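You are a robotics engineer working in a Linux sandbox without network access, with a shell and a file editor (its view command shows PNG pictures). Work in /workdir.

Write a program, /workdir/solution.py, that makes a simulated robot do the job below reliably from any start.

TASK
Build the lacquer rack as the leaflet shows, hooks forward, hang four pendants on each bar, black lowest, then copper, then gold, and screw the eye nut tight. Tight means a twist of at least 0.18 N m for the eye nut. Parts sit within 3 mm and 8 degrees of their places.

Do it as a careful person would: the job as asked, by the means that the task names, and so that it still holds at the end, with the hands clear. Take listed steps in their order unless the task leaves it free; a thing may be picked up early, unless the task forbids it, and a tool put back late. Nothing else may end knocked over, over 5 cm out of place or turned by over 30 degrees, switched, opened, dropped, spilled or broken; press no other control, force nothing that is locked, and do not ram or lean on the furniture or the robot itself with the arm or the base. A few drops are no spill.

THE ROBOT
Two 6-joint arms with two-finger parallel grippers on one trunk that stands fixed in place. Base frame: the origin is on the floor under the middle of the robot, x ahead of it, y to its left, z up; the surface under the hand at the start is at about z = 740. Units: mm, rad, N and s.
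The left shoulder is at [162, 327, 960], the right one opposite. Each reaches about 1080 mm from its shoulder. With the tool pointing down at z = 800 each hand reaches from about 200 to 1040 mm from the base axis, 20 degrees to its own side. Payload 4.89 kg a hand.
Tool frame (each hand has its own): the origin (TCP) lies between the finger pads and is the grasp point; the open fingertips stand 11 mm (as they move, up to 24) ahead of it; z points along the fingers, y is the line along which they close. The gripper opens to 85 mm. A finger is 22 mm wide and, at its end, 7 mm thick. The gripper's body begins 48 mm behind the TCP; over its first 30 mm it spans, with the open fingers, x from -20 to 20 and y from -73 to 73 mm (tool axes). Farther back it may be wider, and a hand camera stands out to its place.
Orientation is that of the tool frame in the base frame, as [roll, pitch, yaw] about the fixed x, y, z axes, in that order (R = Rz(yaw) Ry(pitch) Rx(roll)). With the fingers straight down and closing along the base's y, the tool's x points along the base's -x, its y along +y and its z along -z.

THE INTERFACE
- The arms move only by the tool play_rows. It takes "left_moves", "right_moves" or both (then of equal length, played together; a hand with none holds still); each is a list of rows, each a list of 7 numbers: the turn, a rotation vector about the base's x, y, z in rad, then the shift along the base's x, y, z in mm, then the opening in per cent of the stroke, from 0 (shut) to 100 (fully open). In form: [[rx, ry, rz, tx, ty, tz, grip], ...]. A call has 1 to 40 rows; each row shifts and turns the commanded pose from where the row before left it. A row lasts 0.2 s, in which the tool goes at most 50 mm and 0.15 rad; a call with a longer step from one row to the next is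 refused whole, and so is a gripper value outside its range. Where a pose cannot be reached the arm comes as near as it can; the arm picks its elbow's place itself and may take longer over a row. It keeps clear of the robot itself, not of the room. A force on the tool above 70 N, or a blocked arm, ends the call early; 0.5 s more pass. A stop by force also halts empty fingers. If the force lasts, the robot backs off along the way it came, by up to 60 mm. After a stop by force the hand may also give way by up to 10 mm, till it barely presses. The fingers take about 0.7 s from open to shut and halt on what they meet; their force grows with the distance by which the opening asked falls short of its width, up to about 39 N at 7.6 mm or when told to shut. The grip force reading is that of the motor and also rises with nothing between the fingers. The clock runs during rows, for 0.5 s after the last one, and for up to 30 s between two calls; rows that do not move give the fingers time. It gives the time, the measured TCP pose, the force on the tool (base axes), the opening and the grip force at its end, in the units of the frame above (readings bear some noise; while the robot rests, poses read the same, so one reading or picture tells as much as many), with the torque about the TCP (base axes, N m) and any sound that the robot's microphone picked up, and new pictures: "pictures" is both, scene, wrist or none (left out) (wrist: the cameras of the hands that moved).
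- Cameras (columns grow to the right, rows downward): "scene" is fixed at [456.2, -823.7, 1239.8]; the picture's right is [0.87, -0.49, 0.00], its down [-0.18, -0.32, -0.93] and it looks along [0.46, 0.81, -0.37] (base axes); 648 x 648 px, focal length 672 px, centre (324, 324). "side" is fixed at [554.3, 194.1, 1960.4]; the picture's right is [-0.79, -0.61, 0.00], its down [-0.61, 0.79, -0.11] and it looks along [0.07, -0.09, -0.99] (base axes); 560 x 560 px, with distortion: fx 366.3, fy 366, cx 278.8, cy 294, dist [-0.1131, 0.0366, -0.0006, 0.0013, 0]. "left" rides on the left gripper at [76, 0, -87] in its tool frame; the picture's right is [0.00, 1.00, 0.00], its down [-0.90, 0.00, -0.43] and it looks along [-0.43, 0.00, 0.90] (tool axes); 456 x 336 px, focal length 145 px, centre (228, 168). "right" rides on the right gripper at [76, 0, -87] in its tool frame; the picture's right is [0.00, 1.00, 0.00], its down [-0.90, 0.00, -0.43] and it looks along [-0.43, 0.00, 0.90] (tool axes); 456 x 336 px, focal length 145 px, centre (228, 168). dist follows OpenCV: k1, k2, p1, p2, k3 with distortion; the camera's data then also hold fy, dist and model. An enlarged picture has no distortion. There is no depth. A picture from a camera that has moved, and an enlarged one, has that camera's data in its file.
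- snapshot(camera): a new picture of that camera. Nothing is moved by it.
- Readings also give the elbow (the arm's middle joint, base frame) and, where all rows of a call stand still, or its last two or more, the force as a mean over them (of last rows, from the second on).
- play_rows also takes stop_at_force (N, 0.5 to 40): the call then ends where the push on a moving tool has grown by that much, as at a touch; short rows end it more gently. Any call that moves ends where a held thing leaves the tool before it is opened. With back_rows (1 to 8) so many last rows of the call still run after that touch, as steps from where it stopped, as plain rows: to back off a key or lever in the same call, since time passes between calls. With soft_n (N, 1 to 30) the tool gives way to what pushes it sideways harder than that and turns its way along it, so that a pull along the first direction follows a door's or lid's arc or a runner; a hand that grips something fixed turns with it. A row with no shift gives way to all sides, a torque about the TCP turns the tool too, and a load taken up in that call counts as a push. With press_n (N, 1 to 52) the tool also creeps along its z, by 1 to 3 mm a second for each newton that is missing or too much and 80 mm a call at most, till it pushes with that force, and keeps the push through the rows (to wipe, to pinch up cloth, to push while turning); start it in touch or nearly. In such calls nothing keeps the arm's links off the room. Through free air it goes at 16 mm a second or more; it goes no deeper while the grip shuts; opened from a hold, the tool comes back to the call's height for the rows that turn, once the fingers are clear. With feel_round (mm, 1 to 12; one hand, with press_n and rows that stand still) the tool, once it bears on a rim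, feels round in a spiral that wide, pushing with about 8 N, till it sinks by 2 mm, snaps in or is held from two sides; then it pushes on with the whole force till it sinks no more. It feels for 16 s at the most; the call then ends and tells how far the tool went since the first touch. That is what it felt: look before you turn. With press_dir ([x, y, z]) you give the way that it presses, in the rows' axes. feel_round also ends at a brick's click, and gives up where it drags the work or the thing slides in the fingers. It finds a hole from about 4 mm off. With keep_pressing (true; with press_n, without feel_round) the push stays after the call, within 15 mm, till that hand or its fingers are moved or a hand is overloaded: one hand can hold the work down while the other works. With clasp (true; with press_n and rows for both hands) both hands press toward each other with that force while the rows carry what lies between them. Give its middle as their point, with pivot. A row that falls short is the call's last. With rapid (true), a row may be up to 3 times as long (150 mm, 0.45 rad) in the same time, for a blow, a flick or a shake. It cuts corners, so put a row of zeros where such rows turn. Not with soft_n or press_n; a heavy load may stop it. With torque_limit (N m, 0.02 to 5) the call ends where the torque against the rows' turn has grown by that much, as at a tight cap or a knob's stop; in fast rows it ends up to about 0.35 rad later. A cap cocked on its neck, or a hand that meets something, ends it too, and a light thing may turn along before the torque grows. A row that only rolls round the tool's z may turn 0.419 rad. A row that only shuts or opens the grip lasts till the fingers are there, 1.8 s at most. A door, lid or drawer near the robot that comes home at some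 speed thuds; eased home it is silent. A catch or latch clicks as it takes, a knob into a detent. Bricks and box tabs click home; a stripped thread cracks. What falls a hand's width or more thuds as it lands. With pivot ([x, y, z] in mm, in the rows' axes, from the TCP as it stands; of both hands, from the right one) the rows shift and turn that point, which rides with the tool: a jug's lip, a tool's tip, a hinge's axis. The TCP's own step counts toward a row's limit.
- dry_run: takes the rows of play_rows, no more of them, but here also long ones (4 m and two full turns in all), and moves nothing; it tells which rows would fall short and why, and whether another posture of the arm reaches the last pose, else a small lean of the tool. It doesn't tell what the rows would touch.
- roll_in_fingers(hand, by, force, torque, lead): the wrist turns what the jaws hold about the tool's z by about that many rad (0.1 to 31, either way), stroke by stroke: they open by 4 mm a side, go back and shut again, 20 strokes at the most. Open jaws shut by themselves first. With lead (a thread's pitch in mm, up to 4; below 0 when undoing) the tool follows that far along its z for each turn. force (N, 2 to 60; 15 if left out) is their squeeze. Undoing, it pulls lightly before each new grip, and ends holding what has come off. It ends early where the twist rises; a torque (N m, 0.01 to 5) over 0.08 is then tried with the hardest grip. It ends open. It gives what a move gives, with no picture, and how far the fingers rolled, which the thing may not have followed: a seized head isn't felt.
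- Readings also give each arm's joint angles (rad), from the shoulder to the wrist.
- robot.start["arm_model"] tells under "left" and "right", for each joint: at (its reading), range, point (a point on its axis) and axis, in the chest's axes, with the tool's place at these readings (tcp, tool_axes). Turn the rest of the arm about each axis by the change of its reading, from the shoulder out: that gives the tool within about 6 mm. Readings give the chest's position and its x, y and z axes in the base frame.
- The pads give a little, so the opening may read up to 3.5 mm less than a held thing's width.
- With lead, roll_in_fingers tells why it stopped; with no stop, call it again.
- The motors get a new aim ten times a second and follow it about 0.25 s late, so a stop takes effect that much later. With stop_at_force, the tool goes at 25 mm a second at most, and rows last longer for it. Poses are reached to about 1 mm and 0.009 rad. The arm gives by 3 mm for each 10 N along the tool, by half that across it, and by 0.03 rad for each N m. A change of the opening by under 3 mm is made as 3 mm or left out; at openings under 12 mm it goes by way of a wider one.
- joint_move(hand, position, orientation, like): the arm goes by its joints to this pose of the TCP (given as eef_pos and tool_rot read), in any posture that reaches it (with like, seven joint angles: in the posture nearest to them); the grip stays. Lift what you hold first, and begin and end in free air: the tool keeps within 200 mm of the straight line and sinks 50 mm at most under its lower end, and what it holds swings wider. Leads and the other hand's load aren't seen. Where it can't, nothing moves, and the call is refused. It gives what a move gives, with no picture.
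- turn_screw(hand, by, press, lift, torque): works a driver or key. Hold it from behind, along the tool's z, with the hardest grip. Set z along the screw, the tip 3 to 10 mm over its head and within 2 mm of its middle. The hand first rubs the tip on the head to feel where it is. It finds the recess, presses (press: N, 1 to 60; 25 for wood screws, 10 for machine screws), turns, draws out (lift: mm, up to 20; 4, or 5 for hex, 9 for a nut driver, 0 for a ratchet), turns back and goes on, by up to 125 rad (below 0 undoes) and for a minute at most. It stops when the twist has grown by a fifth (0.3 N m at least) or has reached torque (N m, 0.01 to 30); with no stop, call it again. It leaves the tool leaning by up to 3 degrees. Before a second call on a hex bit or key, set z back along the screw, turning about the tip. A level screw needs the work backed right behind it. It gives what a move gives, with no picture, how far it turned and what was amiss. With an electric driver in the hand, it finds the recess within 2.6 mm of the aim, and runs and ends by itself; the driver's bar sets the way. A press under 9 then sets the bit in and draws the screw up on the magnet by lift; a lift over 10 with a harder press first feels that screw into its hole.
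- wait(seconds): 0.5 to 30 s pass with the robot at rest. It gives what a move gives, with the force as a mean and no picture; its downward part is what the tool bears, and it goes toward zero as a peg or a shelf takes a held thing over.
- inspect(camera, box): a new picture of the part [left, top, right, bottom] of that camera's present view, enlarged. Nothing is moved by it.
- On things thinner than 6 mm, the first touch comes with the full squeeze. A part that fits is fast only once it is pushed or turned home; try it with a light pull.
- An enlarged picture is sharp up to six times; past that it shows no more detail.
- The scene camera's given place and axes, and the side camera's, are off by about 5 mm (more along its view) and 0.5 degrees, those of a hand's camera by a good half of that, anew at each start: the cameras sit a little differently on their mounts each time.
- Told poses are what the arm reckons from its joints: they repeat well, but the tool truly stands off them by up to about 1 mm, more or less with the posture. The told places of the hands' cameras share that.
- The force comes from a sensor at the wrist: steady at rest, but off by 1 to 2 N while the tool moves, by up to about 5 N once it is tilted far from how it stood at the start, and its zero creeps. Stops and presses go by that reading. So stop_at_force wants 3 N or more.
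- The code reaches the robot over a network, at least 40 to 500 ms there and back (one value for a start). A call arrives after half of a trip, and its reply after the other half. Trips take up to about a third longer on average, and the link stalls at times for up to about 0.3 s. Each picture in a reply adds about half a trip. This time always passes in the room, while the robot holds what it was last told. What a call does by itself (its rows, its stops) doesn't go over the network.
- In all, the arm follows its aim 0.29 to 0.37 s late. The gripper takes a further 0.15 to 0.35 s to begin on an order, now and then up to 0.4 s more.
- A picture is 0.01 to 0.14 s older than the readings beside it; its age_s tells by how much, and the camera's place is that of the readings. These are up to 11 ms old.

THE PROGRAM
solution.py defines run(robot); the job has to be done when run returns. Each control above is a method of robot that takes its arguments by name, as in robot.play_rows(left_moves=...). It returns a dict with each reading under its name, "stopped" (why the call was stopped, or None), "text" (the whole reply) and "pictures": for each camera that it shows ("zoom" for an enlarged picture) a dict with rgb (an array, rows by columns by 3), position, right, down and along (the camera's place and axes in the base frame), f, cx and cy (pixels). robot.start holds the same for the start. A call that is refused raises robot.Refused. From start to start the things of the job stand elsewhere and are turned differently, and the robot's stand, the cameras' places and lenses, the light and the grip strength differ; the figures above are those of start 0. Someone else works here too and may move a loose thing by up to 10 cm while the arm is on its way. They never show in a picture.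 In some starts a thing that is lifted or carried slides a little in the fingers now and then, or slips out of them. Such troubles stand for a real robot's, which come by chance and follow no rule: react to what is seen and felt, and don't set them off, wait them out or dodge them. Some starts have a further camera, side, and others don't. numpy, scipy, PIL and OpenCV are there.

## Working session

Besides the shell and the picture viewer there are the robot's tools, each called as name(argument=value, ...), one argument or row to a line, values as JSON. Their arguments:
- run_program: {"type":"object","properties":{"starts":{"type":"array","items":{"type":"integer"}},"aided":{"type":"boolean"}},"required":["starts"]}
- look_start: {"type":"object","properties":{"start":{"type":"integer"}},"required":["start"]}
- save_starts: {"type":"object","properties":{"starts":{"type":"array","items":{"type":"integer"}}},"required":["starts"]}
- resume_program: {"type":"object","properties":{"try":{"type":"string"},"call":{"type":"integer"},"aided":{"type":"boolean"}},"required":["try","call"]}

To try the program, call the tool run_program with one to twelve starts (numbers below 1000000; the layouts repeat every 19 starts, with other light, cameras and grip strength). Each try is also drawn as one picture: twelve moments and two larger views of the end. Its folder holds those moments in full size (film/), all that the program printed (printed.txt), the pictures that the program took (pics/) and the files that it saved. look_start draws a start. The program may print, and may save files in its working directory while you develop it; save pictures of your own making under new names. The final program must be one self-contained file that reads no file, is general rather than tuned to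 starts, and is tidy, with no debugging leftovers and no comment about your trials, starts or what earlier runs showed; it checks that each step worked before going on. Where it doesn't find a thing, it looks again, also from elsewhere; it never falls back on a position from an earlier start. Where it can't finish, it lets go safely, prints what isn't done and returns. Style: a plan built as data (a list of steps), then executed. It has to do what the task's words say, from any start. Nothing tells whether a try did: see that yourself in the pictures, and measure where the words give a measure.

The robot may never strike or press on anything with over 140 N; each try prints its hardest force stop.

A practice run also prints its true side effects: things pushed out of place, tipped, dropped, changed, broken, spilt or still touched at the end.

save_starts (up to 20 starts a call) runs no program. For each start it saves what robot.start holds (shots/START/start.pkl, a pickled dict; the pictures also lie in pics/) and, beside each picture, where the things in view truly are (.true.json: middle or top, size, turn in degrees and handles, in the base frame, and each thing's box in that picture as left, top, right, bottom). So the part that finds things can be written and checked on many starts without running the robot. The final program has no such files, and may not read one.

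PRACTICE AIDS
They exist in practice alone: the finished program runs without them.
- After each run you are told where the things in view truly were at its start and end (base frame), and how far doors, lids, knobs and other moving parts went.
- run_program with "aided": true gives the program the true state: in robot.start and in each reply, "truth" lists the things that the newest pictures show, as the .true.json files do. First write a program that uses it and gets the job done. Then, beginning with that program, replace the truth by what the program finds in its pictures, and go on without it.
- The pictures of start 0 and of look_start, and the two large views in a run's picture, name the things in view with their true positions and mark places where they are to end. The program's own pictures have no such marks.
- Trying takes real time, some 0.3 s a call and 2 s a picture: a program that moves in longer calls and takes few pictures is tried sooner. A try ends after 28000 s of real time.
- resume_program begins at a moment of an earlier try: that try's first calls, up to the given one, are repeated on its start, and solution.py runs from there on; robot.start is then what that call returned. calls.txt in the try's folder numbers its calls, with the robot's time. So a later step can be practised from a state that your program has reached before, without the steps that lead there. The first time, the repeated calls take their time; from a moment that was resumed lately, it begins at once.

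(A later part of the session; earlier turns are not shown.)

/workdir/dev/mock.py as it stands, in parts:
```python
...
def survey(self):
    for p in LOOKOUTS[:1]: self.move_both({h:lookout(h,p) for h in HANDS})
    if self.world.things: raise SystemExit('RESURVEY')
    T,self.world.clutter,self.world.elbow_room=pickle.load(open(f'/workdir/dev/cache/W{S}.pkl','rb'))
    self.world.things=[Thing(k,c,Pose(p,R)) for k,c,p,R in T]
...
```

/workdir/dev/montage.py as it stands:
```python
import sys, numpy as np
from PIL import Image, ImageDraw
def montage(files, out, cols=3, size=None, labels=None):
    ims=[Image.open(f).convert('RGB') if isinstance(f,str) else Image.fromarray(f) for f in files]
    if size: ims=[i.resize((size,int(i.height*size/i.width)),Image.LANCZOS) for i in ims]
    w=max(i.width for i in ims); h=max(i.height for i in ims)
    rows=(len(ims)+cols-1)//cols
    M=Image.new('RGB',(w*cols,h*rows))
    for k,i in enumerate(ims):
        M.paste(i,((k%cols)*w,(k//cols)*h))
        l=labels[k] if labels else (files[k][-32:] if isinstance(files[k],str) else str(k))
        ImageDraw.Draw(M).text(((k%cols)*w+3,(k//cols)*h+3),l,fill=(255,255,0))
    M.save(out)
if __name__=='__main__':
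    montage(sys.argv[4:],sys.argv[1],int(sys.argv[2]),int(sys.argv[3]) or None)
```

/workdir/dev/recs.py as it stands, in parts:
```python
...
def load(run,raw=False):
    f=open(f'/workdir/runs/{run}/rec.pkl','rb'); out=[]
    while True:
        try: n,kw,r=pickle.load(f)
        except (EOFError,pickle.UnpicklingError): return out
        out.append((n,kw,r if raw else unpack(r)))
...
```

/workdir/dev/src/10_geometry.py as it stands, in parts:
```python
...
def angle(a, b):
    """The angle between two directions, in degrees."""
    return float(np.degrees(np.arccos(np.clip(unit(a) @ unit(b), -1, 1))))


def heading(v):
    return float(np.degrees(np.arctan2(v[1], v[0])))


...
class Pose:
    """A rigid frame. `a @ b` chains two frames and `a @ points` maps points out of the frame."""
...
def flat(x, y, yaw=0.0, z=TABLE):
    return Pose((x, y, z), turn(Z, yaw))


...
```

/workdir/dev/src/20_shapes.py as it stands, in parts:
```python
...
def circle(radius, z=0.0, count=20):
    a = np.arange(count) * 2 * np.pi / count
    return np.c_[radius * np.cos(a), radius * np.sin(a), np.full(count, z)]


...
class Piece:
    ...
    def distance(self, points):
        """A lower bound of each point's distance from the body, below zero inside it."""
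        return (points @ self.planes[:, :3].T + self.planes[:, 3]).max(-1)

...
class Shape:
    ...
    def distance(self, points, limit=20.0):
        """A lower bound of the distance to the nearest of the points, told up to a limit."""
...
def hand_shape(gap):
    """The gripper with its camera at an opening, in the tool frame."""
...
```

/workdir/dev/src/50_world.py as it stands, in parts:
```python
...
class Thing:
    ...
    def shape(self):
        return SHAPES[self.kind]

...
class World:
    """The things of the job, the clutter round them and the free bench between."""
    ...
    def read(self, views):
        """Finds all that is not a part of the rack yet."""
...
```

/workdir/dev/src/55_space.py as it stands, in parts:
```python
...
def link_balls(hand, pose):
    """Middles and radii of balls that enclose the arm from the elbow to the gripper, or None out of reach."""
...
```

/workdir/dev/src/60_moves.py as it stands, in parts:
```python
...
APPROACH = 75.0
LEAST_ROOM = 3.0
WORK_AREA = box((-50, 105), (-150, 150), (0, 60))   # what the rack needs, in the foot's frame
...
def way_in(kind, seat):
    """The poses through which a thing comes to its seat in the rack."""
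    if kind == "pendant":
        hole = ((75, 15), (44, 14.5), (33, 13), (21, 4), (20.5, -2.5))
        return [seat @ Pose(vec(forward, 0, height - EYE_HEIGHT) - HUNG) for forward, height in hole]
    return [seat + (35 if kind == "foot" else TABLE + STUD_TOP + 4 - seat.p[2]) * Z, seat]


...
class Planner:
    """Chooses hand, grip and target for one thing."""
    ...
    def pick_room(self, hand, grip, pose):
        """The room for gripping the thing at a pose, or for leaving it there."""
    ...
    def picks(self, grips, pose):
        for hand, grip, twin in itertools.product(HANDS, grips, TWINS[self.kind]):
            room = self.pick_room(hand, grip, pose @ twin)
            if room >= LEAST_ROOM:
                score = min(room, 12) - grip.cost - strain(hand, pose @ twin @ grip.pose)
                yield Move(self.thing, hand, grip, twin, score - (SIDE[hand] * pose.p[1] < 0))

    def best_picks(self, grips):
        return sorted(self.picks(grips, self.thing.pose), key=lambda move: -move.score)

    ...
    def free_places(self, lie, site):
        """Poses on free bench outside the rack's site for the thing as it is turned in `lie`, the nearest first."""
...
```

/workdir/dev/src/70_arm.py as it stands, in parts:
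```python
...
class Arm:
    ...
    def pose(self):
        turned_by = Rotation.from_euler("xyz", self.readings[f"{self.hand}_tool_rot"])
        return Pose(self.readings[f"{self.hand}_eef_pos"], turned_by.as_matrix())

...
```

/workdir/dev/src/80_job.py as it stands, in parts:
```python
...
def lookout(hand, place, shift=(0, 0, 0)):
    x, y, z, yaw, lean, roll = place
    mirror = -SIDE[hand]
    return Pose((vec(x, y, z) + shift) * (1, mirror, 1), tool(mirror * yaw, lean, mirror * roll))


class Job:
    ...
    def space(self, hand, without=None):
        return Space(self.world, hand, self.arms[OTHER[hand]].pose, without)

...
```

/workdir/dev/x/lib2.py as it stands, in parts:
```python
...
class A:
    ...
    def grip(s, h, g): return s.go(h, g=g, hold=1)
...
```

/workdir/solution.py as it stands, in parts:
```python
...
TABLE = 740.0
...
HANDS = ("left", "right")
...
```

View /workdir/start0/pics/000_scene.png

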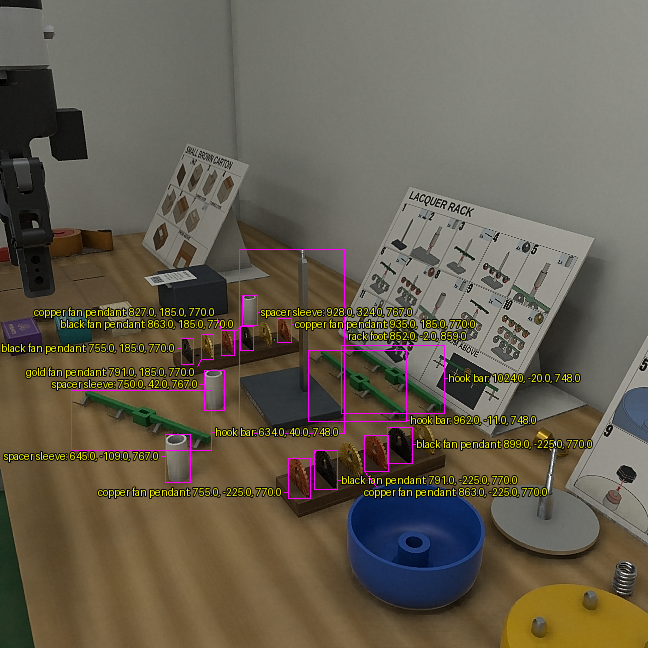

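```bash
cd /workdir && ls runs dev/x dev/v && cat dev/x/lib.py | head -80 && grep -n "pend" -i dev/x/e*.py | head -40
```

```text
dev/v:
m1.png
m2.png
m3.png

dev/x:
e1.py
e2.py
e3.py
e4.py
e5.py
e6.py
lib.py
lib2.py
rec.py

runs:
002_start9
003_start3
004_start4
005_start5
008_start5
009_start0
009_start1
009_start2
009_start3
010_start5
011_start5
012_start10
012_start11
012_start12
012_start13
012_start14
012_start15
012_start4
012_start5
012_start6
012_start7
012_start8
012_start9
013_start16
013_start17
013_start18
import numpy as np, pickle
from scipy.spatial.transform import Rotation as Rot
def rz(a): return Rot.from_rotvec([0,0,a]).as_matrix()
def ry(a): return Rot.from_rotvec([0,a,0]).as_matrix()
def rx(a): return Rot.from_rotvec([a,0,0]).as_matrix()
DOWN=np.diag([-1.,1,-1])
D=np.radians
def tool(yaw=0,tilt=0,spin=0): return rz(D(yaw))@ry(-D(tilt))@DOWN@rz(D(spin))
class X:
    def __init__(s,robot):
        s.r=robot; s.last=dict(robot.start); s.g={h:min(100,s.last[h+'_finger_gap']/.85) for h in('left','right')}; s.log=[]; s.loud=False
    def upd(s,r):
        s.last.update({k:v for k,v in r.items() if k!='pictures'}); return r
    def pose(s,h): return np.array(s.last[h+'_eef_pos']),Rot.from_euler('xyz',s.last[h+'_tool_rot']).as_matrix()
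    def go(s,h,p=None,R=None,g=None,step=45,rstep=.13,hold=0,**kw):
        p0,R0=s.pose(h)
        p=p0 if p is None else np.array(p,float); R=R0 if R is None else R
        if g is not None: s.g[h]=g
        w=Rot.from_matrix(R@R0.T).as_rotvec()
        n=int(max(1,np.ceil(np.linalg.norm(p-p0)/step),np.ceil(np.linalg.norm(w)/rstep)))
        rows=[[*(w/n),*((p-p0)/n),s.g[h]]]*n+[[0]*6+[s.g[h]]]*hold
        for i in range(0,len(rows),40):
            r=s.upd(s.r.play_rows(**{h+'_moves':[[float(v) for v in x] for x in rows[i:i+40]]},**kw))
            if r['stopped']: break
        s.show(h,r); return r
    def path(s,h,pts,g=None,step=8,hold=0,**kw):
        p0=s.pose(h)[0]; rows=[]
        for p in pts:
            n=int(max(1,np.ceil(np.linalg.norm(p-p0)/step))); rows+=[[0,0,0,*map(float,(p-p0)/n),s.g[h]]]*n; p0=p
        r=s.upd(s.r.play_rows(**{h+'_moves':rows+[[0]*6+[s.g[h]]]*hold},**kw)); s.show(h,r); return r
    def tell(s,h,tag=''):
        L=s.last; print(tag,f"t={L['time']:.0f} p={L[h+'_eef_pos']} F={L[h+'_contact_force']} T={L[h+'_ft_torque']} gap={L[h+'_finger_gap']}".replace(', ',','))
    def by(s,h,d,**kw): return s.go(h,s.pose(h)[0]+d,**kw)
    def grip(s,h,g,**kw):
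        s.g[h]=g
        r=s.upd(s.r.play_rows(**{h+'_moves':[[0]*6+[g]]},**kw)); s.show(h,r); return r
    def show(s,h,r):
        L=s.last
        if r['stopped'] or s.loud: print(f"t={L['time']:.0f} {h[0]} p={L[h+'_eef_pos']} F={L[h+'_contact_force']} T={L[h+'_ft_torque']} gap={L[h+'_finger_gap']}".replace(', ',','), (r["stopped"] or "")[:28], [l[:150] for l in r['text'].split('\n') if l and not l.startswith(("stopped in","left_","right_","chest","time",'left j','right j'))] or '')
    def snap(s,cam,tag=''):
        p=s.r.snapshot(camera=cam)['pictures'][cam]; s.keep(cam,p,tag); return p
    def keep(s,cam,p,tag):
        s.log.append(dict(p,cam=cam,tag=tag,state={k:v for k,v in s.last.items() if k.startswith(('left_','right_'))}))
    def camof(s,cam):
        if cam in('left','right'):
            p,R=s.pose(cam); return dict(position=p+R@[76,0,-87],right=R@[0,1,0],down=R@[-.904,0,-.428],along=R@[-.428,0,.904],f=145.2,cx=228,cy=168),(456,336)
        c=s.r.start['pictures'][cam]; return c,c['rgb'].shape[1::-1]
    def zoom(s,cam,P,k,tag=''):
        c,(W,H)=s.camof(cam); d=np.array(P,float)-c['position']; z=d@c['along']
        u,v=c['cx']+c['f']*(d@c['right'])/z,c['cy']+c['f']*(d@c['down'])/z
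        w,h=W/k,H/k; l=min(max(u-w/2,0),W-w); t=min(max(v-h/2,0),H-h)
        p=s.r.inspect(camera=cam,box=[round(l),round(t),round(l+w),round(t+h)])['pictures']['zoom']; s.keep(cam,p,tag); return p
    def truth(s,name): return [t for t in s.last.get('truth',[]) if name in t['name']]
    def save(s): pickle.dump(s.log,open('log.pkl','wb'))

def tip(g): return 10.7+np.sqrt(57.1**2-(g/2-4.9)**2)-43
def vv(yaw): return np.array([-np.sin(D(yaw)),np.cos(D(yaw)),0])
def fine(x,h,p,R,**kw):
    x.go(h,p,R,hold=1,**kw)
    return x.go(h,p,R,hold=1)
Z=np.array([0,0,1.])
dev/x/e1.py:13:        # bar at 587,8 ; pendants at 705,235 ; sleeve 677,313
dev/x/e1.py:18:        x.go('left',[690,235,830],tool(),hold=2); x.snap('left','stand'); x.zoom('left',[705,235,772],4,'pend')
dev/x/e1.py:21:        x.go('left',[660,235,810],tool(0,30),hold=2); x.snap('left','stand30'); x.zoom('left',[705,235,772],4,'pend30')
```

```bash
cd /workdir && export OMP_NUM_THREADS=1 OPENBLAS_NUM_THREADS=1 && sed -i 's/^LEAST_ROOM = 3.0/LEAST_ROOM = 1.5/' dev/src/60_moves.py && (timeout 550 python3 dev/mock.py 5 0 1 2 3 4 6 7 8 > /tmp/mA.txt 2>&1 & timeout 550 python3 dev/mock.py 9 10 11 12 13 14 15 16 17 18 > /tmp/mB.txt 2>&1; wait); cat /tmp/mA.txt /tmp/mB.txt
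```

```text
5:  bar (571,81) l L1 w22 lean0>0 s12 -> (620,60);  bar (872,30) l L0 w22 lean40>-90 s8;bar 3: no grip on the bar is free
RESURVEY
   [122 calls, sim 433 s, cpu 14 s]
0:  bar (644,45) l L1 w22 lean0>0 s12 -> (650,240);  sleeve (645,-109) r L1 w26 lean0>0 s12 -> (740,-120);  bar (650,240) l L0 w22 lean40>29 s11;bar 2: no grip on the bar is free
RESURVEY
   [83 calls, sim 278 s, cpu 12 s]
1:  bar (645,-157) r L1 w22 lean0>0 s12 -> (680,-180);  bar (914,-150) r L0 w22 lean40>91 s5;  sleeve (1002,-386) r L1 w26 lean20>15 s11 -> (980,-390);bar 3: no grip on the bar is free
RESURVEY
   [132 calls, sim 448 s, cpu 12 s]
2:  bar (533,66) l L1 w22 lean0>0 s12 -> (500,150);  sleeve (527,-199) r L1 w26 lean0>0 s12 -> (590,-210);stand the foot facing forward: there is no free way for the right hand
RESURVEY
   [27 calls, sim 77 s, cpu 2 s]
3:  bar (582,-22) r L1 w22 lean0>0 s12 -> (620,150);  bar (620,150) r L0 w22 lean40>10 s10;bar 2: no grip on the bar is free
RESURVEY
   [78 calls, sim 275 s, cpu 20 s]
4:  bar (595,-0) r L1 w22 lean0>0 s12 -> (590,-300);  bar (590,-300) r L0 w22 lean40>-107 s11;black pendant 4: no grip on the black pendant is free
RESURVEY
   [63 calls, sim 211 s, cpu 6 s]
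6:  bar (633,94) l L1 w22 lean0>0 s12 -> (590,300);  bar (590,300) l L0 w22 lean40>-40 s11;  bar (922,76) l L0 w22 lean40>-88 s10;  sleeve (1019,-184) r L1 w26 lean20>15 s9 -> (950,-180);bar 3: no grip on the bar is free
RESURVEY
   [132 calls, sim 448 s, cpu 15 s]
7:  bar (479,-137) r L1 w22 lean0>0 s12 -> (440,-390);  bar (440,-390) r L0 w22 lean40>91 s10;black pendant 1: no grip on the black pendant is free
RESURVEY
   [38 calls, sim 132 s, cpu 6 s]
8:  bar (428,1) l L1 w22 lean0>0 s12 -> (440,240);  bar (440,240) l L0 w22 lean40>-147 s10;black pendant 1: no grip on the black pendant is free
RESURVEY
   [38 calls, sim 125 s, cpu 6 s]
9:  bar (518,-60) r L1 w22 lean0>0 s12 -> (590,-240);  bar (590,-240) r L0 w22 lean40>46 s12;  bar (872,-70) r L0 w22 lean40>90 s9;  sleeve (952,-326) r L1 w26 lean20>0 s11 -> (920,-330);bar 3: no grip on the bar is free
RESURVEY
   [134 calls, sim 461 s, cpu 12 s]
10:  bar (568,-118) r L1 w22 lean0>0 s12 -> (560,-450);  bar (560,-450) r L0 w22 lean40>-82 s11;  bar (923,-121) r L0 w22 lean40>90 s9;bar 3: no grip on the bar is free
RESURVEY
   [123 calls, sim 426 s, cpu 12 s]
11:  bar (578,-101) r L1 w22 lean0>0 s12 -> (590,-360);  bar (590,-360) r L0 w22 lean40>-89 s11;  bar (891,-28) l L0 w22 lean40>-101 s8;bar 3: no grip on the bar is free
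RESURVEY
   [123 calls, sim 425 s, cpu 10 s]
12:  bar (539,6) l L1 w22 lean0>0 s12 -> (590,-150);  bar (860,4) l L0 w22 lean40>-86 s9;  sleeve (978,286) l L0 w26 lean40>-75 s3;bar 3: no grip on the bar is free
RESURVEY
   [125 calls, sim 446 s, cpu 14 s]
13:  bar (571,-183) r L1 w22 lean0>0 s12 -> (560,-450);  bar (560,-450) r L0 w22 lean40>-91 s11;bar 2: no grip on the bar is free
RESURVEY
   [76 calls, sim 258 s, cpu 18 s]
14:  bar (713,11) l L1 w22 lean0>0 s12 -> (650,240);  bar (650,240) l L0 w22 lean40>22 s11;bar 2: no grip on the bar is free
RESURVEY
   [76 calls, sim 265 s, cpu 16 s]
15:  bar (536,-114) r L1 w22 lean0>0 s12 -> (530,-390);  bar (530,-390) r L0 w22 lean40>-99 s11;  bar (839,-33) r L0 w22 lean40>91 s2;  sleeve (915,-223) r L0 w26 lean40>-30 s10;bar 3: no grip on the bar is free
RESURVEY
   [126 calls, sim 439 s, cpu 17 s]
16:  bar (490,-65) r L1 w22 lean0>0 s12 -> (440,-330);  bar (440,-330) r L0 w22 lean40>119 s10;black pendant 1: no grip on the black pendant is free
RESURVEY
   [38 calls, sim 139 s, cpu 5 s]
17:  bar (624,108) l L1 w22 lean0>0 s12 -> (590,300);  bar (590,300) l L0 w22 lean40>-42 s11;  bar (908,108) l L0 w22 lean40>-91 s9;  sleeve (962,-150) r L0 w26 lean40>-45 s11;bar 3: no grip on the bar is free
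RESURVEY
   [123 calls, sim 420 s, cpu 16 s]
18:  bar (547,42) l L1 w22 lean0>0 s12 -> (620,30);  nut (539,-160) r L1 w26 lean43>-100 s12 -> (530,-180);bar 2: no grip on the bar is free
RESURVEY
   [85 calls, sim 294 s, cpu 17 s]
```

```bash
cd /workdir && export OMP_NUM_THREADS=1 OPENBLAS_NUM_THREADS=1 && cat > /tmp/d1.py <<'E'
exec(open('/workdir/dev/common.py').read())
def world(S):
    w=World(); T,w.clutter,w.elbow_room=pickle.load(open(f'/workdir/dev/cache/W{S}.pkl','rb'))
    w.things=[Thing(k,c,Pose(p,R)) for k,c,p,R in T]; return w
def why(space,pose,gap):
    links=link_balls(space.hand,pose)
    if links is None: return 'IK'
    (balls,radii),hand=links,hand_shape(round(gap)); corners,fingers=pose@hand.corners,hand.corners[:,2]>-30
    trunk=np.vstack([corners,balls[14:]-radii[14:,None]*X])
    d=dict(tip=corners[fingers,2].min()-TABLE,body=corners[~fingers,2].min()-TABLE,armT=(balls[:,2]-radii).min()-TABLE-10,arm=(space.tall.query(balls,distance_upper_bound=120)[0]-radii).min()-8,trunk=np.maximum(trunk[:,0]-TRUNK_FRONT,np.abs(trunk[:,1])-TRUNK_SIDE).min(),hand=space.distance(hand,pose,15))
    return ' '.join(f'{k}={v:.1f}' for k,v in d.items() if v<15)
if __name__=='__main__':
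  for S in (5,0,14,3,13):
    w=world(S); bars=sorted(w.all('bar'),key=lambda b:b.pose.p[0]); b=bars[-1]; w.things=[t for t in w.things if t not in bars[:2] and t.kind!='foot']
    print(S,b.pose.p,heading(b.pose.R[:,0]))
    P=Planner(w,b,{h:lookout(h,LOOKOUTS[0]) for h in HANDS})
    for g in GRIPS['bar'][1][12:]:
        print('  ',g.pose.p,[why(P.spaces[h],b.pose@g.pose,g.opening) for h in HANDS])
E
python3 /tmp/d1.py; cat dev/x/e5.py | head -60
```

```text
5 [936.35  29.93 740.  ] 179.92457229867418
   [ 28.46 -38.    31.93] ['tip=6.3', 'tip=6.3']
   [ 32.2  -38.    29.77] ['tip=5.1', 'tip=5.1']
   [ 34.56 -38.    27.89] ['tip=4.3', 'tip=4.3']
   [28.46 38.   31.93] ['tip=6.3', 'tip=6.3']
   [32.2  38.   29.77] ['tip=5.1', 'tip=5.1']
   [34.56 38.   27.89] ['tip=4.3', 'tip=4.3']
0 [1034.99  -19.48  740.  ] -179.95183608913993
   [ 28.46 -38.    31.93] ['IK', 'IK']
   [ 32.2  -38.    29.77] ['tip=5.1', 'IK']
   [ 34.56 -38.    27.89] ['tip=4.3', 'tip=4.3']
   [28.46 38.   31.93] ['IK', 'IK']
   [32.2  38.   29.77] ['IK', 'tip=5.1']
   [34.56 38.   27.89] ['IK', 'tip=4.3']
14 [1036.96  -20.75  740.  ] 179.96481954764275
   [ 28.46 -38.    31.93] ['IK', 'IK']
   [ 32.2  -38.    29.77] ['tip=5.1', 'IK']
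   [ 34.56 -38.    27.89] ['tip=4.3', 'tip=4.3']
   [28.46 38.   31.93] ['IK', 'IK']
   [32.2  38.   29.77] ['IK', 'tip=5.1']
   [34.56 38.   27.89] ['IK', 'tip=4.3']
3 [ 986.66 -118.69  740.  ] -179.92989398561025
   [ 28.46 -38.    31.93] ['IK', 'tip=6.3']
   [ 32.2  -38.    29.77] ['IK', 'tip=5.1']
   [ 34.56 -38.    27.89] ['tip=4.3', 'tip=4.3']
   [28.46 38.   31.93] ['IK', 'tip=6.3']
   [32.2  38.   29.77] ['IK', 'tip=5.1 hand=12.4']
   [34.56 38.   27.89] ['IK', 'tip=4.3 hand=12.4']
13 [ 977.39 -134.87  740.  ] -178.43326305735826
   [ 28.46 -38.    31.93] ['IK', 'tip=6.3']
   [ 32.2  -38.    29.77] ['IK', 'tip=5.1']
   [ 34.56 -38.    27.89] ['tip=4.3', 'tip=4.3']
   [28.46 38.   31.93] ['IK', 'tip=6.3']
   [32.2  38.   29.77] ['IK', 'tip=5.1']
   [34.56 38.   27.89] ['IK', 'tip=4.3']
def run(robot):
    x=A(robot); post=vec(545.8,29.3,0)
    def sleeve(h,xy,yaw,base):
        R=tool(yaw,40); G=at((*xy,776),R,(0,0,14))
        x.go(h,G+[0,0,260],g=55); x.go(h,G+[0,0,100],hold=1); x.zoom(h,(*xy,770),3); x.go(h,G+[0,0,10]); x.go(h,G,hold=1); x.grip(h,0); x.tell(h,'sleeve')
        T=at(post+[0,0,978+36+5],tool(0,40),(0,0,14)); x.go(h,(0,0,270),T+[0,0,20]); x.go(h,T,hold=1); x.zoom(h,post+[0,0,990],3)
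        x.go(h,(0,0,base-983-3),stop_at_force=15); x.tell(h,f'down {T.p[2]+base-983:.1f}'); x.grip(h,55); x.go(h,-60*T.R[:,2],(-20,SIDE[h]*150,80))
    def bar(h,hub,yaw,base):
        R=tool(yaw,40); G=at((*hub,754.5),R,(0,0,18))
        x.go(h,G+[0,0,250],g=45); x.go(h,G+[0,0,90],hold=1); x.zoom(h,(*hub,750),2); x.go(h,G+[0,0,10]); x.go(h,G,hold=1); x.grip(h,0); x.tell(h,'bar')
        T=at(post+[0,0,982+14.5],tool(-90*SIDE[h],40),(0,0,18)); x.go(h,(0,0,270),T+[0,0,20]); x.go(h,T,hold=1); x.zoom(h,post+[0,0,985],4); x.zoom('scene',post+[0,0,985],6)
        x.go(h,(0,0,base-982-3),stop_at_force=15); x.tell(h,f'down {T.p[2]+base-982:.1f}'); x.grip(h,45); x.go(h,-60*T.R[:,2],(0,SIDE[h]*150,80))
    x.go('right',Pose((480,-330,1050),tool()))
    sleeve('left',(760,154),-15,826)
    x.go('left',Pose((480,330,1050),tool()))
    bar('right',(872.5,30),90,880)
    x.go('right',Pose((480,-330,1050),tool()))
    sleeve('left',(794,331),-5,896)
    x.go('left',Pose((480,330,1050),tool()))
    h='right'; R=tool(0,35); G=at((935.5-18,30-38,749.5),R,(0,0,fingertip(5)))
    x.go(h,Pose((700,-250,1050),tool()),G+[0,0,150],g=25); x.go(h,G+[0,0,60],hold=1); x.zoom(h,(935,0,745),3); x.go(h,G+[0,0,8]); x.go(h,G,stop_at_force=5); x.tell(h,'hook'); x.grip(h,0); x.tell(h,'hook held'); G=x.pose(h); x.zoom(h,(935,0,745),3)
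    x.go(h,(0,0,30),(-180,0,0),hold=1); x.zoom(h,x.pose(h).p+[25,0,-15],2); x.go(h,G+[-180,0,.5],step=10,hold=1); x.tell(h,'put'); x.grip(h,25); x.go(h,(-30,0,80),pictures='scene')
    b=[t for t in x.last['truth'] if t['name']=='hook bar' and t['centre'][2]<760][0]; print(b)
    bar(h,(b['centre'][0]+11.5,b['centre'][1]),90,950)
    x.go(h,Pose((560,-250,1000),tool()),g=60,pictures='scene'); x.tell(h,'STACKED')
    print([(t['name'][:5],t['centre'],t['yaw'],t['tilt']) for t in x.last['truth'] if t['centre'][0]<600])
    N=Pose((815.25,-253.3,756.2),turn(Z,-12.6)@turn(Y,108.6)); c=N@[0,0,5]
    G=at(c,tool(-12.6),(0,0,fingertip(26)-9))
    x.go(h,G+[0,0,100]); x.go(h,G+[0,0,10]); x.go(h,G,hold=1); x.grip(h,0); x.tell(h,'nut'); x.zoom(h,c,3); inh=x.pose(h).inverse()@N
    N=Pose((540,-270,756.5),turn(Z,90)@turn(Y,108.6)); T=N@inh.inverse()
    x.go(h,(0,0,100),T+[0,0,100],T+[0,0,10]); x.go(h,T,hold=1); x.grip(h,60); x.go(h,(0,0,60),hold=1); x.zoom(h,N.p,4); x.tell(h,'NUT MOVED')
    c=N@[0,0,5]; G=at(c,tool(-90,43),(0,0,fingertip(26)-4))
    x.go(h,(0,0,60),G+[0,0,100]); x.go(h,G+[0,0,10]); x.go(h,G,hold=1); x.zoom(h,c,3); x.grip(h,0); x.tell(h,'nut'); x.zoom(h,c,3); inh=x.pose(h).inverse()@N
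    T=at(c+[0,0,-4],tool(-90,-43),(0,0,fingertip(26)-4))
    x.go(h,(0,0,60),T+[0,0,60],T+[0,0,12]); x.go(h,(0,0,-14),stop_at_force=4); x.go(h,(0,0,1.5)); x.zoom('scene',c,6); x.zoom(h,c,3); x.grip(h,60); x.go(h,-60*T.R[:,2],hold=1); x.zoom(h,c,4)
    x.go(h,(0,0,40),Pose(c+[0,0,90],tool(0)),hold=1); x.zoom(h,c,4); x.tell(h,'NUT UP')
```

```bash
cd /workdir && export OMP_NUM_THREADS=1 OPENBLAS_NUM_THREADS=1 && python3 - <<'E'
import re
s=open('dev/mock.py').read()
s=s.replace("    if self.world.things: raise SystemExit('RESURVEY')","    if self.world.things:\n        pickle.dump(([(t.kind,t.colour,t.pose.p,t.pose.R,t.placed) for t in self.world.things],self.site and self.site.p),open(f'/tmp/stuck{S}.pkl','wb')); raise SystemExit('RESURVEY')")
open('dev/mock.py','w').write(s)
E
cat >> dev/common.py <<'E'
def world(S,stuck=False):
    w=World(); T,w.clutter,w.elbow_room=pickle.load(open(f'/workdir/dev/cache/W{S}.pkl','rb'))
    w.things=[Thing(k,c,Pose(p,R)) for k,c,p,R in T]
    if stuck:
        T,site=pickle.load(open(f'/tmp/stuck{S}.pkl','rb')); w.things=[Thing(k,c,Pose(p,R),pl) for k,c,p,R,pl in T]; w.site=flat(*site[:2],180)
    return w
def why(space,pose,gap):
    links=link_balls(space.hand,pose)
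    if links is None: return 'IK'
    (balls,radii),hand=links,hand_shape(round(gap)); corners,fingers=pose@hand.corners,hand.corners[:,2]>-30
    trunk=np.vstack([corners,balls[14:]-radii[14:,None]*X])
    d=dict(tip=corners[fingers,2].min()-TABLE,body=corners[~fingers,2].min()-TABLE,armT=(balls[:,2]-radii).min()-TABLE-10,arm=(space.tall.query(balls,distance_upper_bound=120)[0]-radii).min()-8,trunk=np.maximum(trunk[:,0]-TRUNK_FRONT,np.abs(trunk[:,1])-TRUNK_SIDE).min(),hand=space.distance(hand,pose,15))
    return ' '.join(f'{k}={v:.1f}' for k,v in d.items() if v<15)
def plan_view(w,marks=(),k=.55):
    im=np.full((int(1000*k),int(1320*k),3),235,'u1'); px=lambda P:np.c_[(660-P[:,1])*k,(1200-P[:,0])*k].round().astype(np.int32)
    er=cv2.resize((w.elbow_room>0).astype('u1')[::-1,::-1],im.shape[1::-1],interpolation=0); im[er==0]=170
    C=w.clutter[np.argsort(w.clutter[:,2])]
    for u,z in zip(px(C),C[:,2]): cv2.circle(im,tuple(map(int,u)),2,(int(min(255,(z-740)*1.2)),80,int(max(0,200-(z-740)))),-1)
    col=dict(green=(0,150,0),white=(255,255,255),slate=(60,70,100),gold=(220,180,0),black=(0,0,0),copper=(200,90,30),brown=(120,80,40))
    for t in w.things:
        for pc in t.shape.pieces: cv2.fillConvexPoly(im,cv2.convexHull(px(t.pose@pc.corners)),col[t.colour])
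    for P,c in marks:
        for u in px(np.atleast_2d(P)): cv2.circle(im,tuple(map(int,u)),2,c,-1)
    return im
E
(timeout 550 python3 dev/mock.py 5 0 7 2 > /tmp/mA.txt 2>&1 & timeout 550 python3 dev/mock.py 18 4 16 14 > /tmp/mB.txt 2>&1; wait)
cat > /tmp/d2.py <<'E'
exec(open('/workdir/dev/common.py').read())
ims=[]
for S in (5,0,7,2,18,14):
    w=world(S,True); ims.append(plan_view(w))
montage(ims,'/workdir/dev/v/m1.png',2,None,list(map(str,(5,0,7,2,18,14))))
E
python3 /tmp/d2.py
```

```text
(no output)
```

View /workdir/dev/v/m1.png

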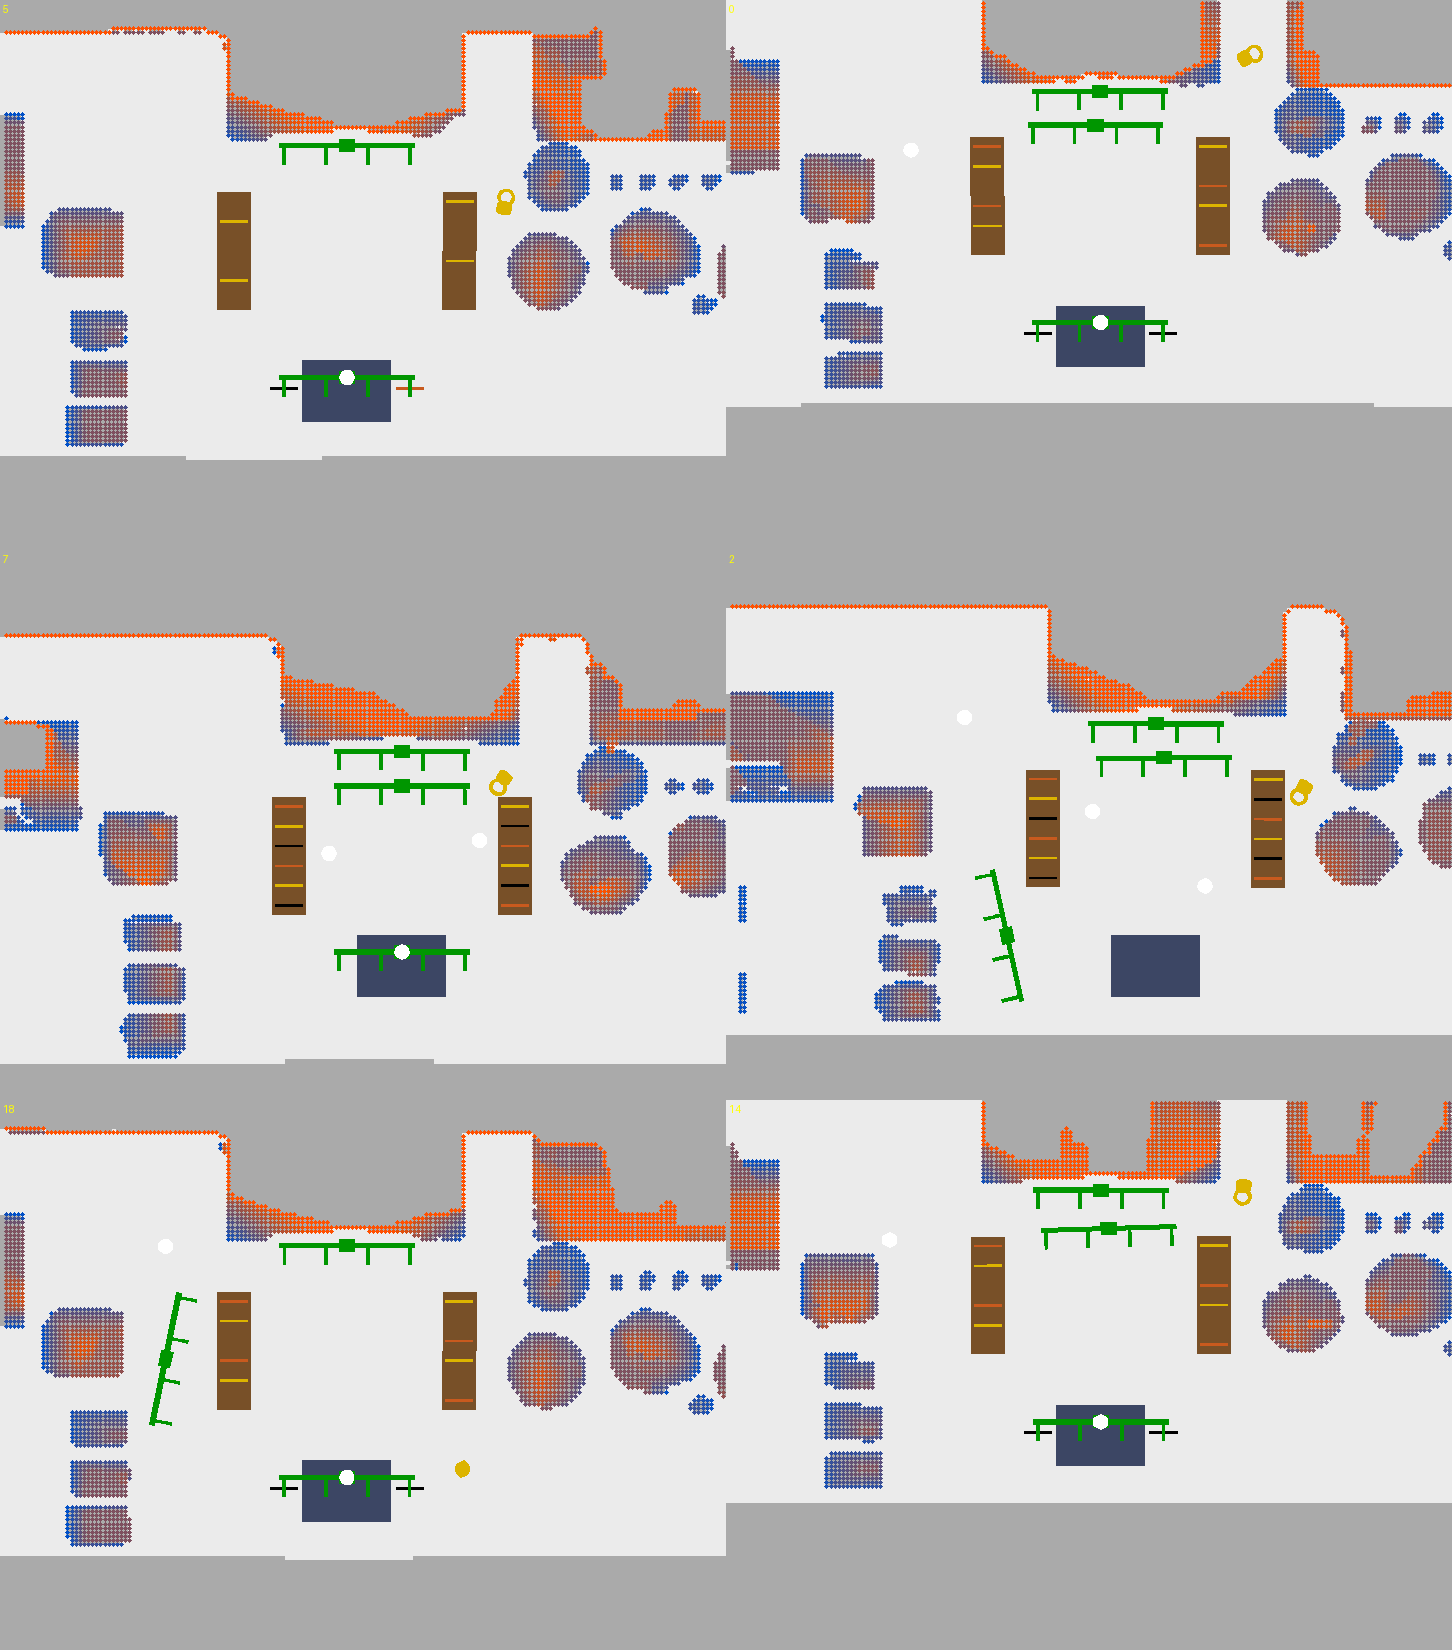

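```bash
cd /workdir && export OMP_NUM_THREADS=1 OPENBLAS_NUM_THREADS=1 && cat > /tmp/d3.py <<'E'
exec(open('/workdir/dev/common.py').read())
HP={h:lookout(h,LOOKOUTS[0]) for h in HANDS}
w=world(5,True); b=[t for t in w.all('bar') if not t.placed][0]; P=Planner(w,b,HP)
for m in P.best_picks(GRIPS['bar'][1])[:6]: print(m.hand,m.grip.pose.p,angle(m.grip.pose.R[:,2],-Z),m.score)
m=P.best_picks(GRIPS['bar'][1])[0]
for x in (860,830,800,770,740):
    T=flat(x,30,180)
    print(x,P.pick_room(m.hand,m.grip,T),why(P.spaces[m.hand],T@m.grip.pose,21),[(p.hand,round(p.score,1)) for p in P.picks(GRIPS['bar'][0],T)])
pl=P.free_places(b.pose.R,w.site); print(len(pl),[(p.p[:2],round(heading(p.R[:,0]))) for p in pl[:10]])
w=world(7,True)
for t in w.all('pendant'):
    if t.colour=='black':
        P=Planner(w,t,HP); g=GRIPS['pendant'][0][0]
        print(t.pose.p,[(h,why(P.spaces[h],t.pose@tw@g.pose,50),round(P.pick_room(h,g,t.pose@tw),1)) for h in HANDS for tw in TWINS['pendant']])
seat=w.all('foot')[0].pose@Pose(HUNG+(0,-38,70))
for h in HANDS:
    print(h,[why(P.spaces[h],p@g.pose,50) for p in way_in('pendant',seat)],(seat@g.pose).p)
E
python3 /tmp/d3.py
```

```text
left [ 32.2  -38.    29.77] 34.999999999999986 7.0
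left [32.2  38.   29.77] 34.999999999999986 7.0
right [ 32.2  -38.    29.77] 34.999999999999986 6.0
right [32.2  38.   29.77] 34.999999999999986 6.0
left [ 34.56 -38.    27.89] 42.0 5.25
left [34.56 38.   27.89] 42.0 5.25
860 -0.7944223999848248 tip=5.1 [('left', np.float64(12.0)), ('right', np.float64(0.9))]
830 -3.1460631502617815 tip=5.1 arm=-3.1 [('left', np.float64(12.0))]
800 -29.48672001603963 tip=5.1 arm=-29.5 [('left', np.float64(12.0))]
770 -39.96735305457669 tip=5.1 arm=-40.0 [('left', np.float64(12.0))]
740 -39.80497867321614 tip=5.1 arm=-39.8 [('left', np.float64(12.0))]
765 [(array([860.,  30.]), 180), (array([890.,  30.]), 180), (array([830.,  30.]), 180), (array([830.,  30.]), -150), (array([830.,  30.]), 150), (array([890.,   0.]), 180), (array([890.,  60.]), 180), (array([800.,  30.]), 180), (array([860.,  30.]), 0), (array([800.,  30.]), -150)]
[ 590.95 -274.81  770.  ] [('left', 'IK', -100.0), ('left', 'arm=0.2 hand=2.0', np.float64(0.2)), ('right', 'IK', -100.0), ('right', 'hand=2.0', np.float64(2.0))]
[ 698.95 -274.66  770.  ] [('left', 'IK', -100.0), ('left', 'hand=2.0', np.float64(2.0)), ('right', 'IK', -100.0), ('right', 'arm=-1.0 hand=2.0', np.float64(-1.0))]
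[554.45 135.01 770.  ] [('left', 'hand=1.9', np.float64(1.9)), ('left', 'hand=2.0', np.float64(2.0)), ('right', 'hand=1.9', np.float64(1.9)), ('right', 'arm=-15.0 hand=2.0', np.float64(-15.0))]
[662.45 134.99 770.  ] [('left', 'hand=1.9', np.float64(1.9)), ('left', 'hand=2.2', np.float64(2.2)), ('right', 'hand=1.9', np.float64(1.9)), ('right', 'hand=2.2', np.float64(2.2))]
left ['trunk=-16.9', 'trunk=12.1', 'hand=14.0', 'hand=3.8', 'hand=3.0'] [440.1  -31.87 814.53]
right ['trunk=-21.3', 'trunk=8.1', 'hand=14.0', 'hand=3.8', 'hand=3.0'] [440.1  -31.87 814.53]
```

View /workdir/start0/pics/000_side.png

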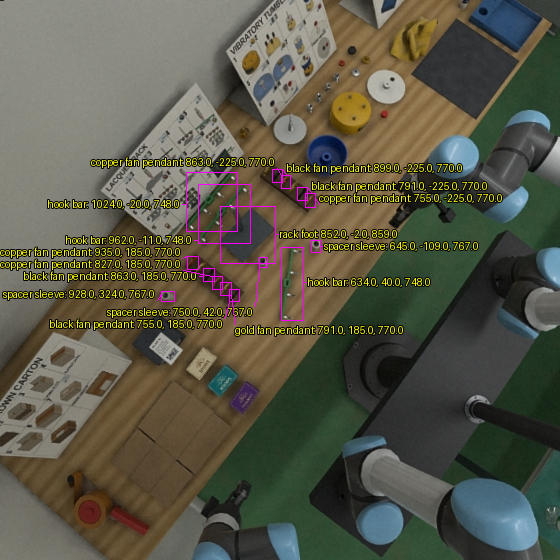

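```bash
cd /workdir && cat dev/dry.py | head -40; ls runs/010_start5 runs/010_start5/film
```

```text
"""kinematic dry run of solution.py: python3 dev/dry.py START"""
import sys,pickle,os; os.chdir('/tmp')
exec(open('/workdir/solution.py').read())
class Fake:
    class Refused(Exception): pass
    def __init__(s,n):
        s.start=pickle.load(open(f'/workdir/shots/{n}/start.pkl','rb')); s.s=dict(s.start,pictures={},truth=[dict(name='hook bar',centre=[744,30,748],yaw=-90,tilt=0)])
    def play_rows(s,**kw):
        for h in HANDS:
            P=Pose(s.s[h+'_eef_pos'],Rotation.from_euler('xyz',s.s[h+'_tool_rot']).as_matrix())
            for r in kw.get(h+'_moves',[]):
                assert np.linalg.norm(r[3:6])<=50 and (np.linalg.norm(r[:3])<=.15 or np.linalg.norm(np.cross(r[:3],P.R[:,2]))<.01),r
                P=P.nudged(np.r_[r[3:6],r[:3]]); s.s['time']+=.2
                if arm_posture(h,P) is None: print('NO IK',h,P.p.round(),P.R[:,2].round(2))
            s.s[h+'_eef_pos']=P.p.round(1).tolist(); s.s[h+'_tool_rot']=Rotation.from_matrix(P.R).as_euler('xyz').tolist()
        s.s['time']+=1; return dict(s.s)
    def inspect(s,camera,box): return dict(pictures=dict(zoom=s.start['pictures'][camera]))
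    def snapshot(s,camera): return dict(pictures={camera:s.start['pictures'][camera]})
    def __getattr__(s,n): return lambda **kw: dict(s.s)
run(Fake(int(sys.argv[1])))
runs/010_start5:
calls.txt
film
film.png
pics
printed.txt
rec.pkl
solution.py

runs/010_start5/film:
00_149s.png
01_168s.png
02_178s.png
03_204s.png
04_218s.png
05_231s.png
06_258s.png
07_272s.png
08_290s.png
09_322s.png
10_339s.png
11_359s.png
```

```bash
cd /workdir && python3 - <<'E'
import json,numpy as np,cv2
c=json.load(open('start0/pics/000_side.json')); print({k:v for k,v in c.items()})
K=np.array([[c['f'] if 'f' in c else c['fx'],0,c['cx']],[0,c['fy'],c['cy']],[0,0,1]])
for z in (797,):
  for uv in ((310,498),(490,240),(385,557),(477,407),(345,368),(400,372)):
    n=cv2.undistortPoints(np.array([[uv]],float),K,np.array(c['dist']))[0,0]
    d=np.array(c['right'])*n[0]+np.array(c['down'])*n[1]+np.array(c['along']); p=np.array(c['position']); print(z,uv,(p+d*(z-p[2])/d[2]).round())
E
```

```text
{'position': [554.3, 194.1, 1960.4], 'right': [-0.7916, -0.611, 0.0], 'down': [-0.6073, 0.7867, -0.1109], 'along': [0.0677, -0.0878, -0.9938], 'f': 366.3, 'cx': 278.8, 'cy': 294.0, 'fy': 366.0, 'dist': [-0.1131, 0.0366, -0.0006, 0.0013, 0], 'model': 'radial', 'age_s': 0.085}
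797 (310, 498) [166. 538. 797.]
797 (490, 240) [ 182. -488.  797.]
797 (385, 557) [-136.  546.  797.]
797 (477, 407) [-94.  -8. 797.]
797 (345, 368) [325. 150. 797.]
797 (400, 372) [177.  54. 797.]
```

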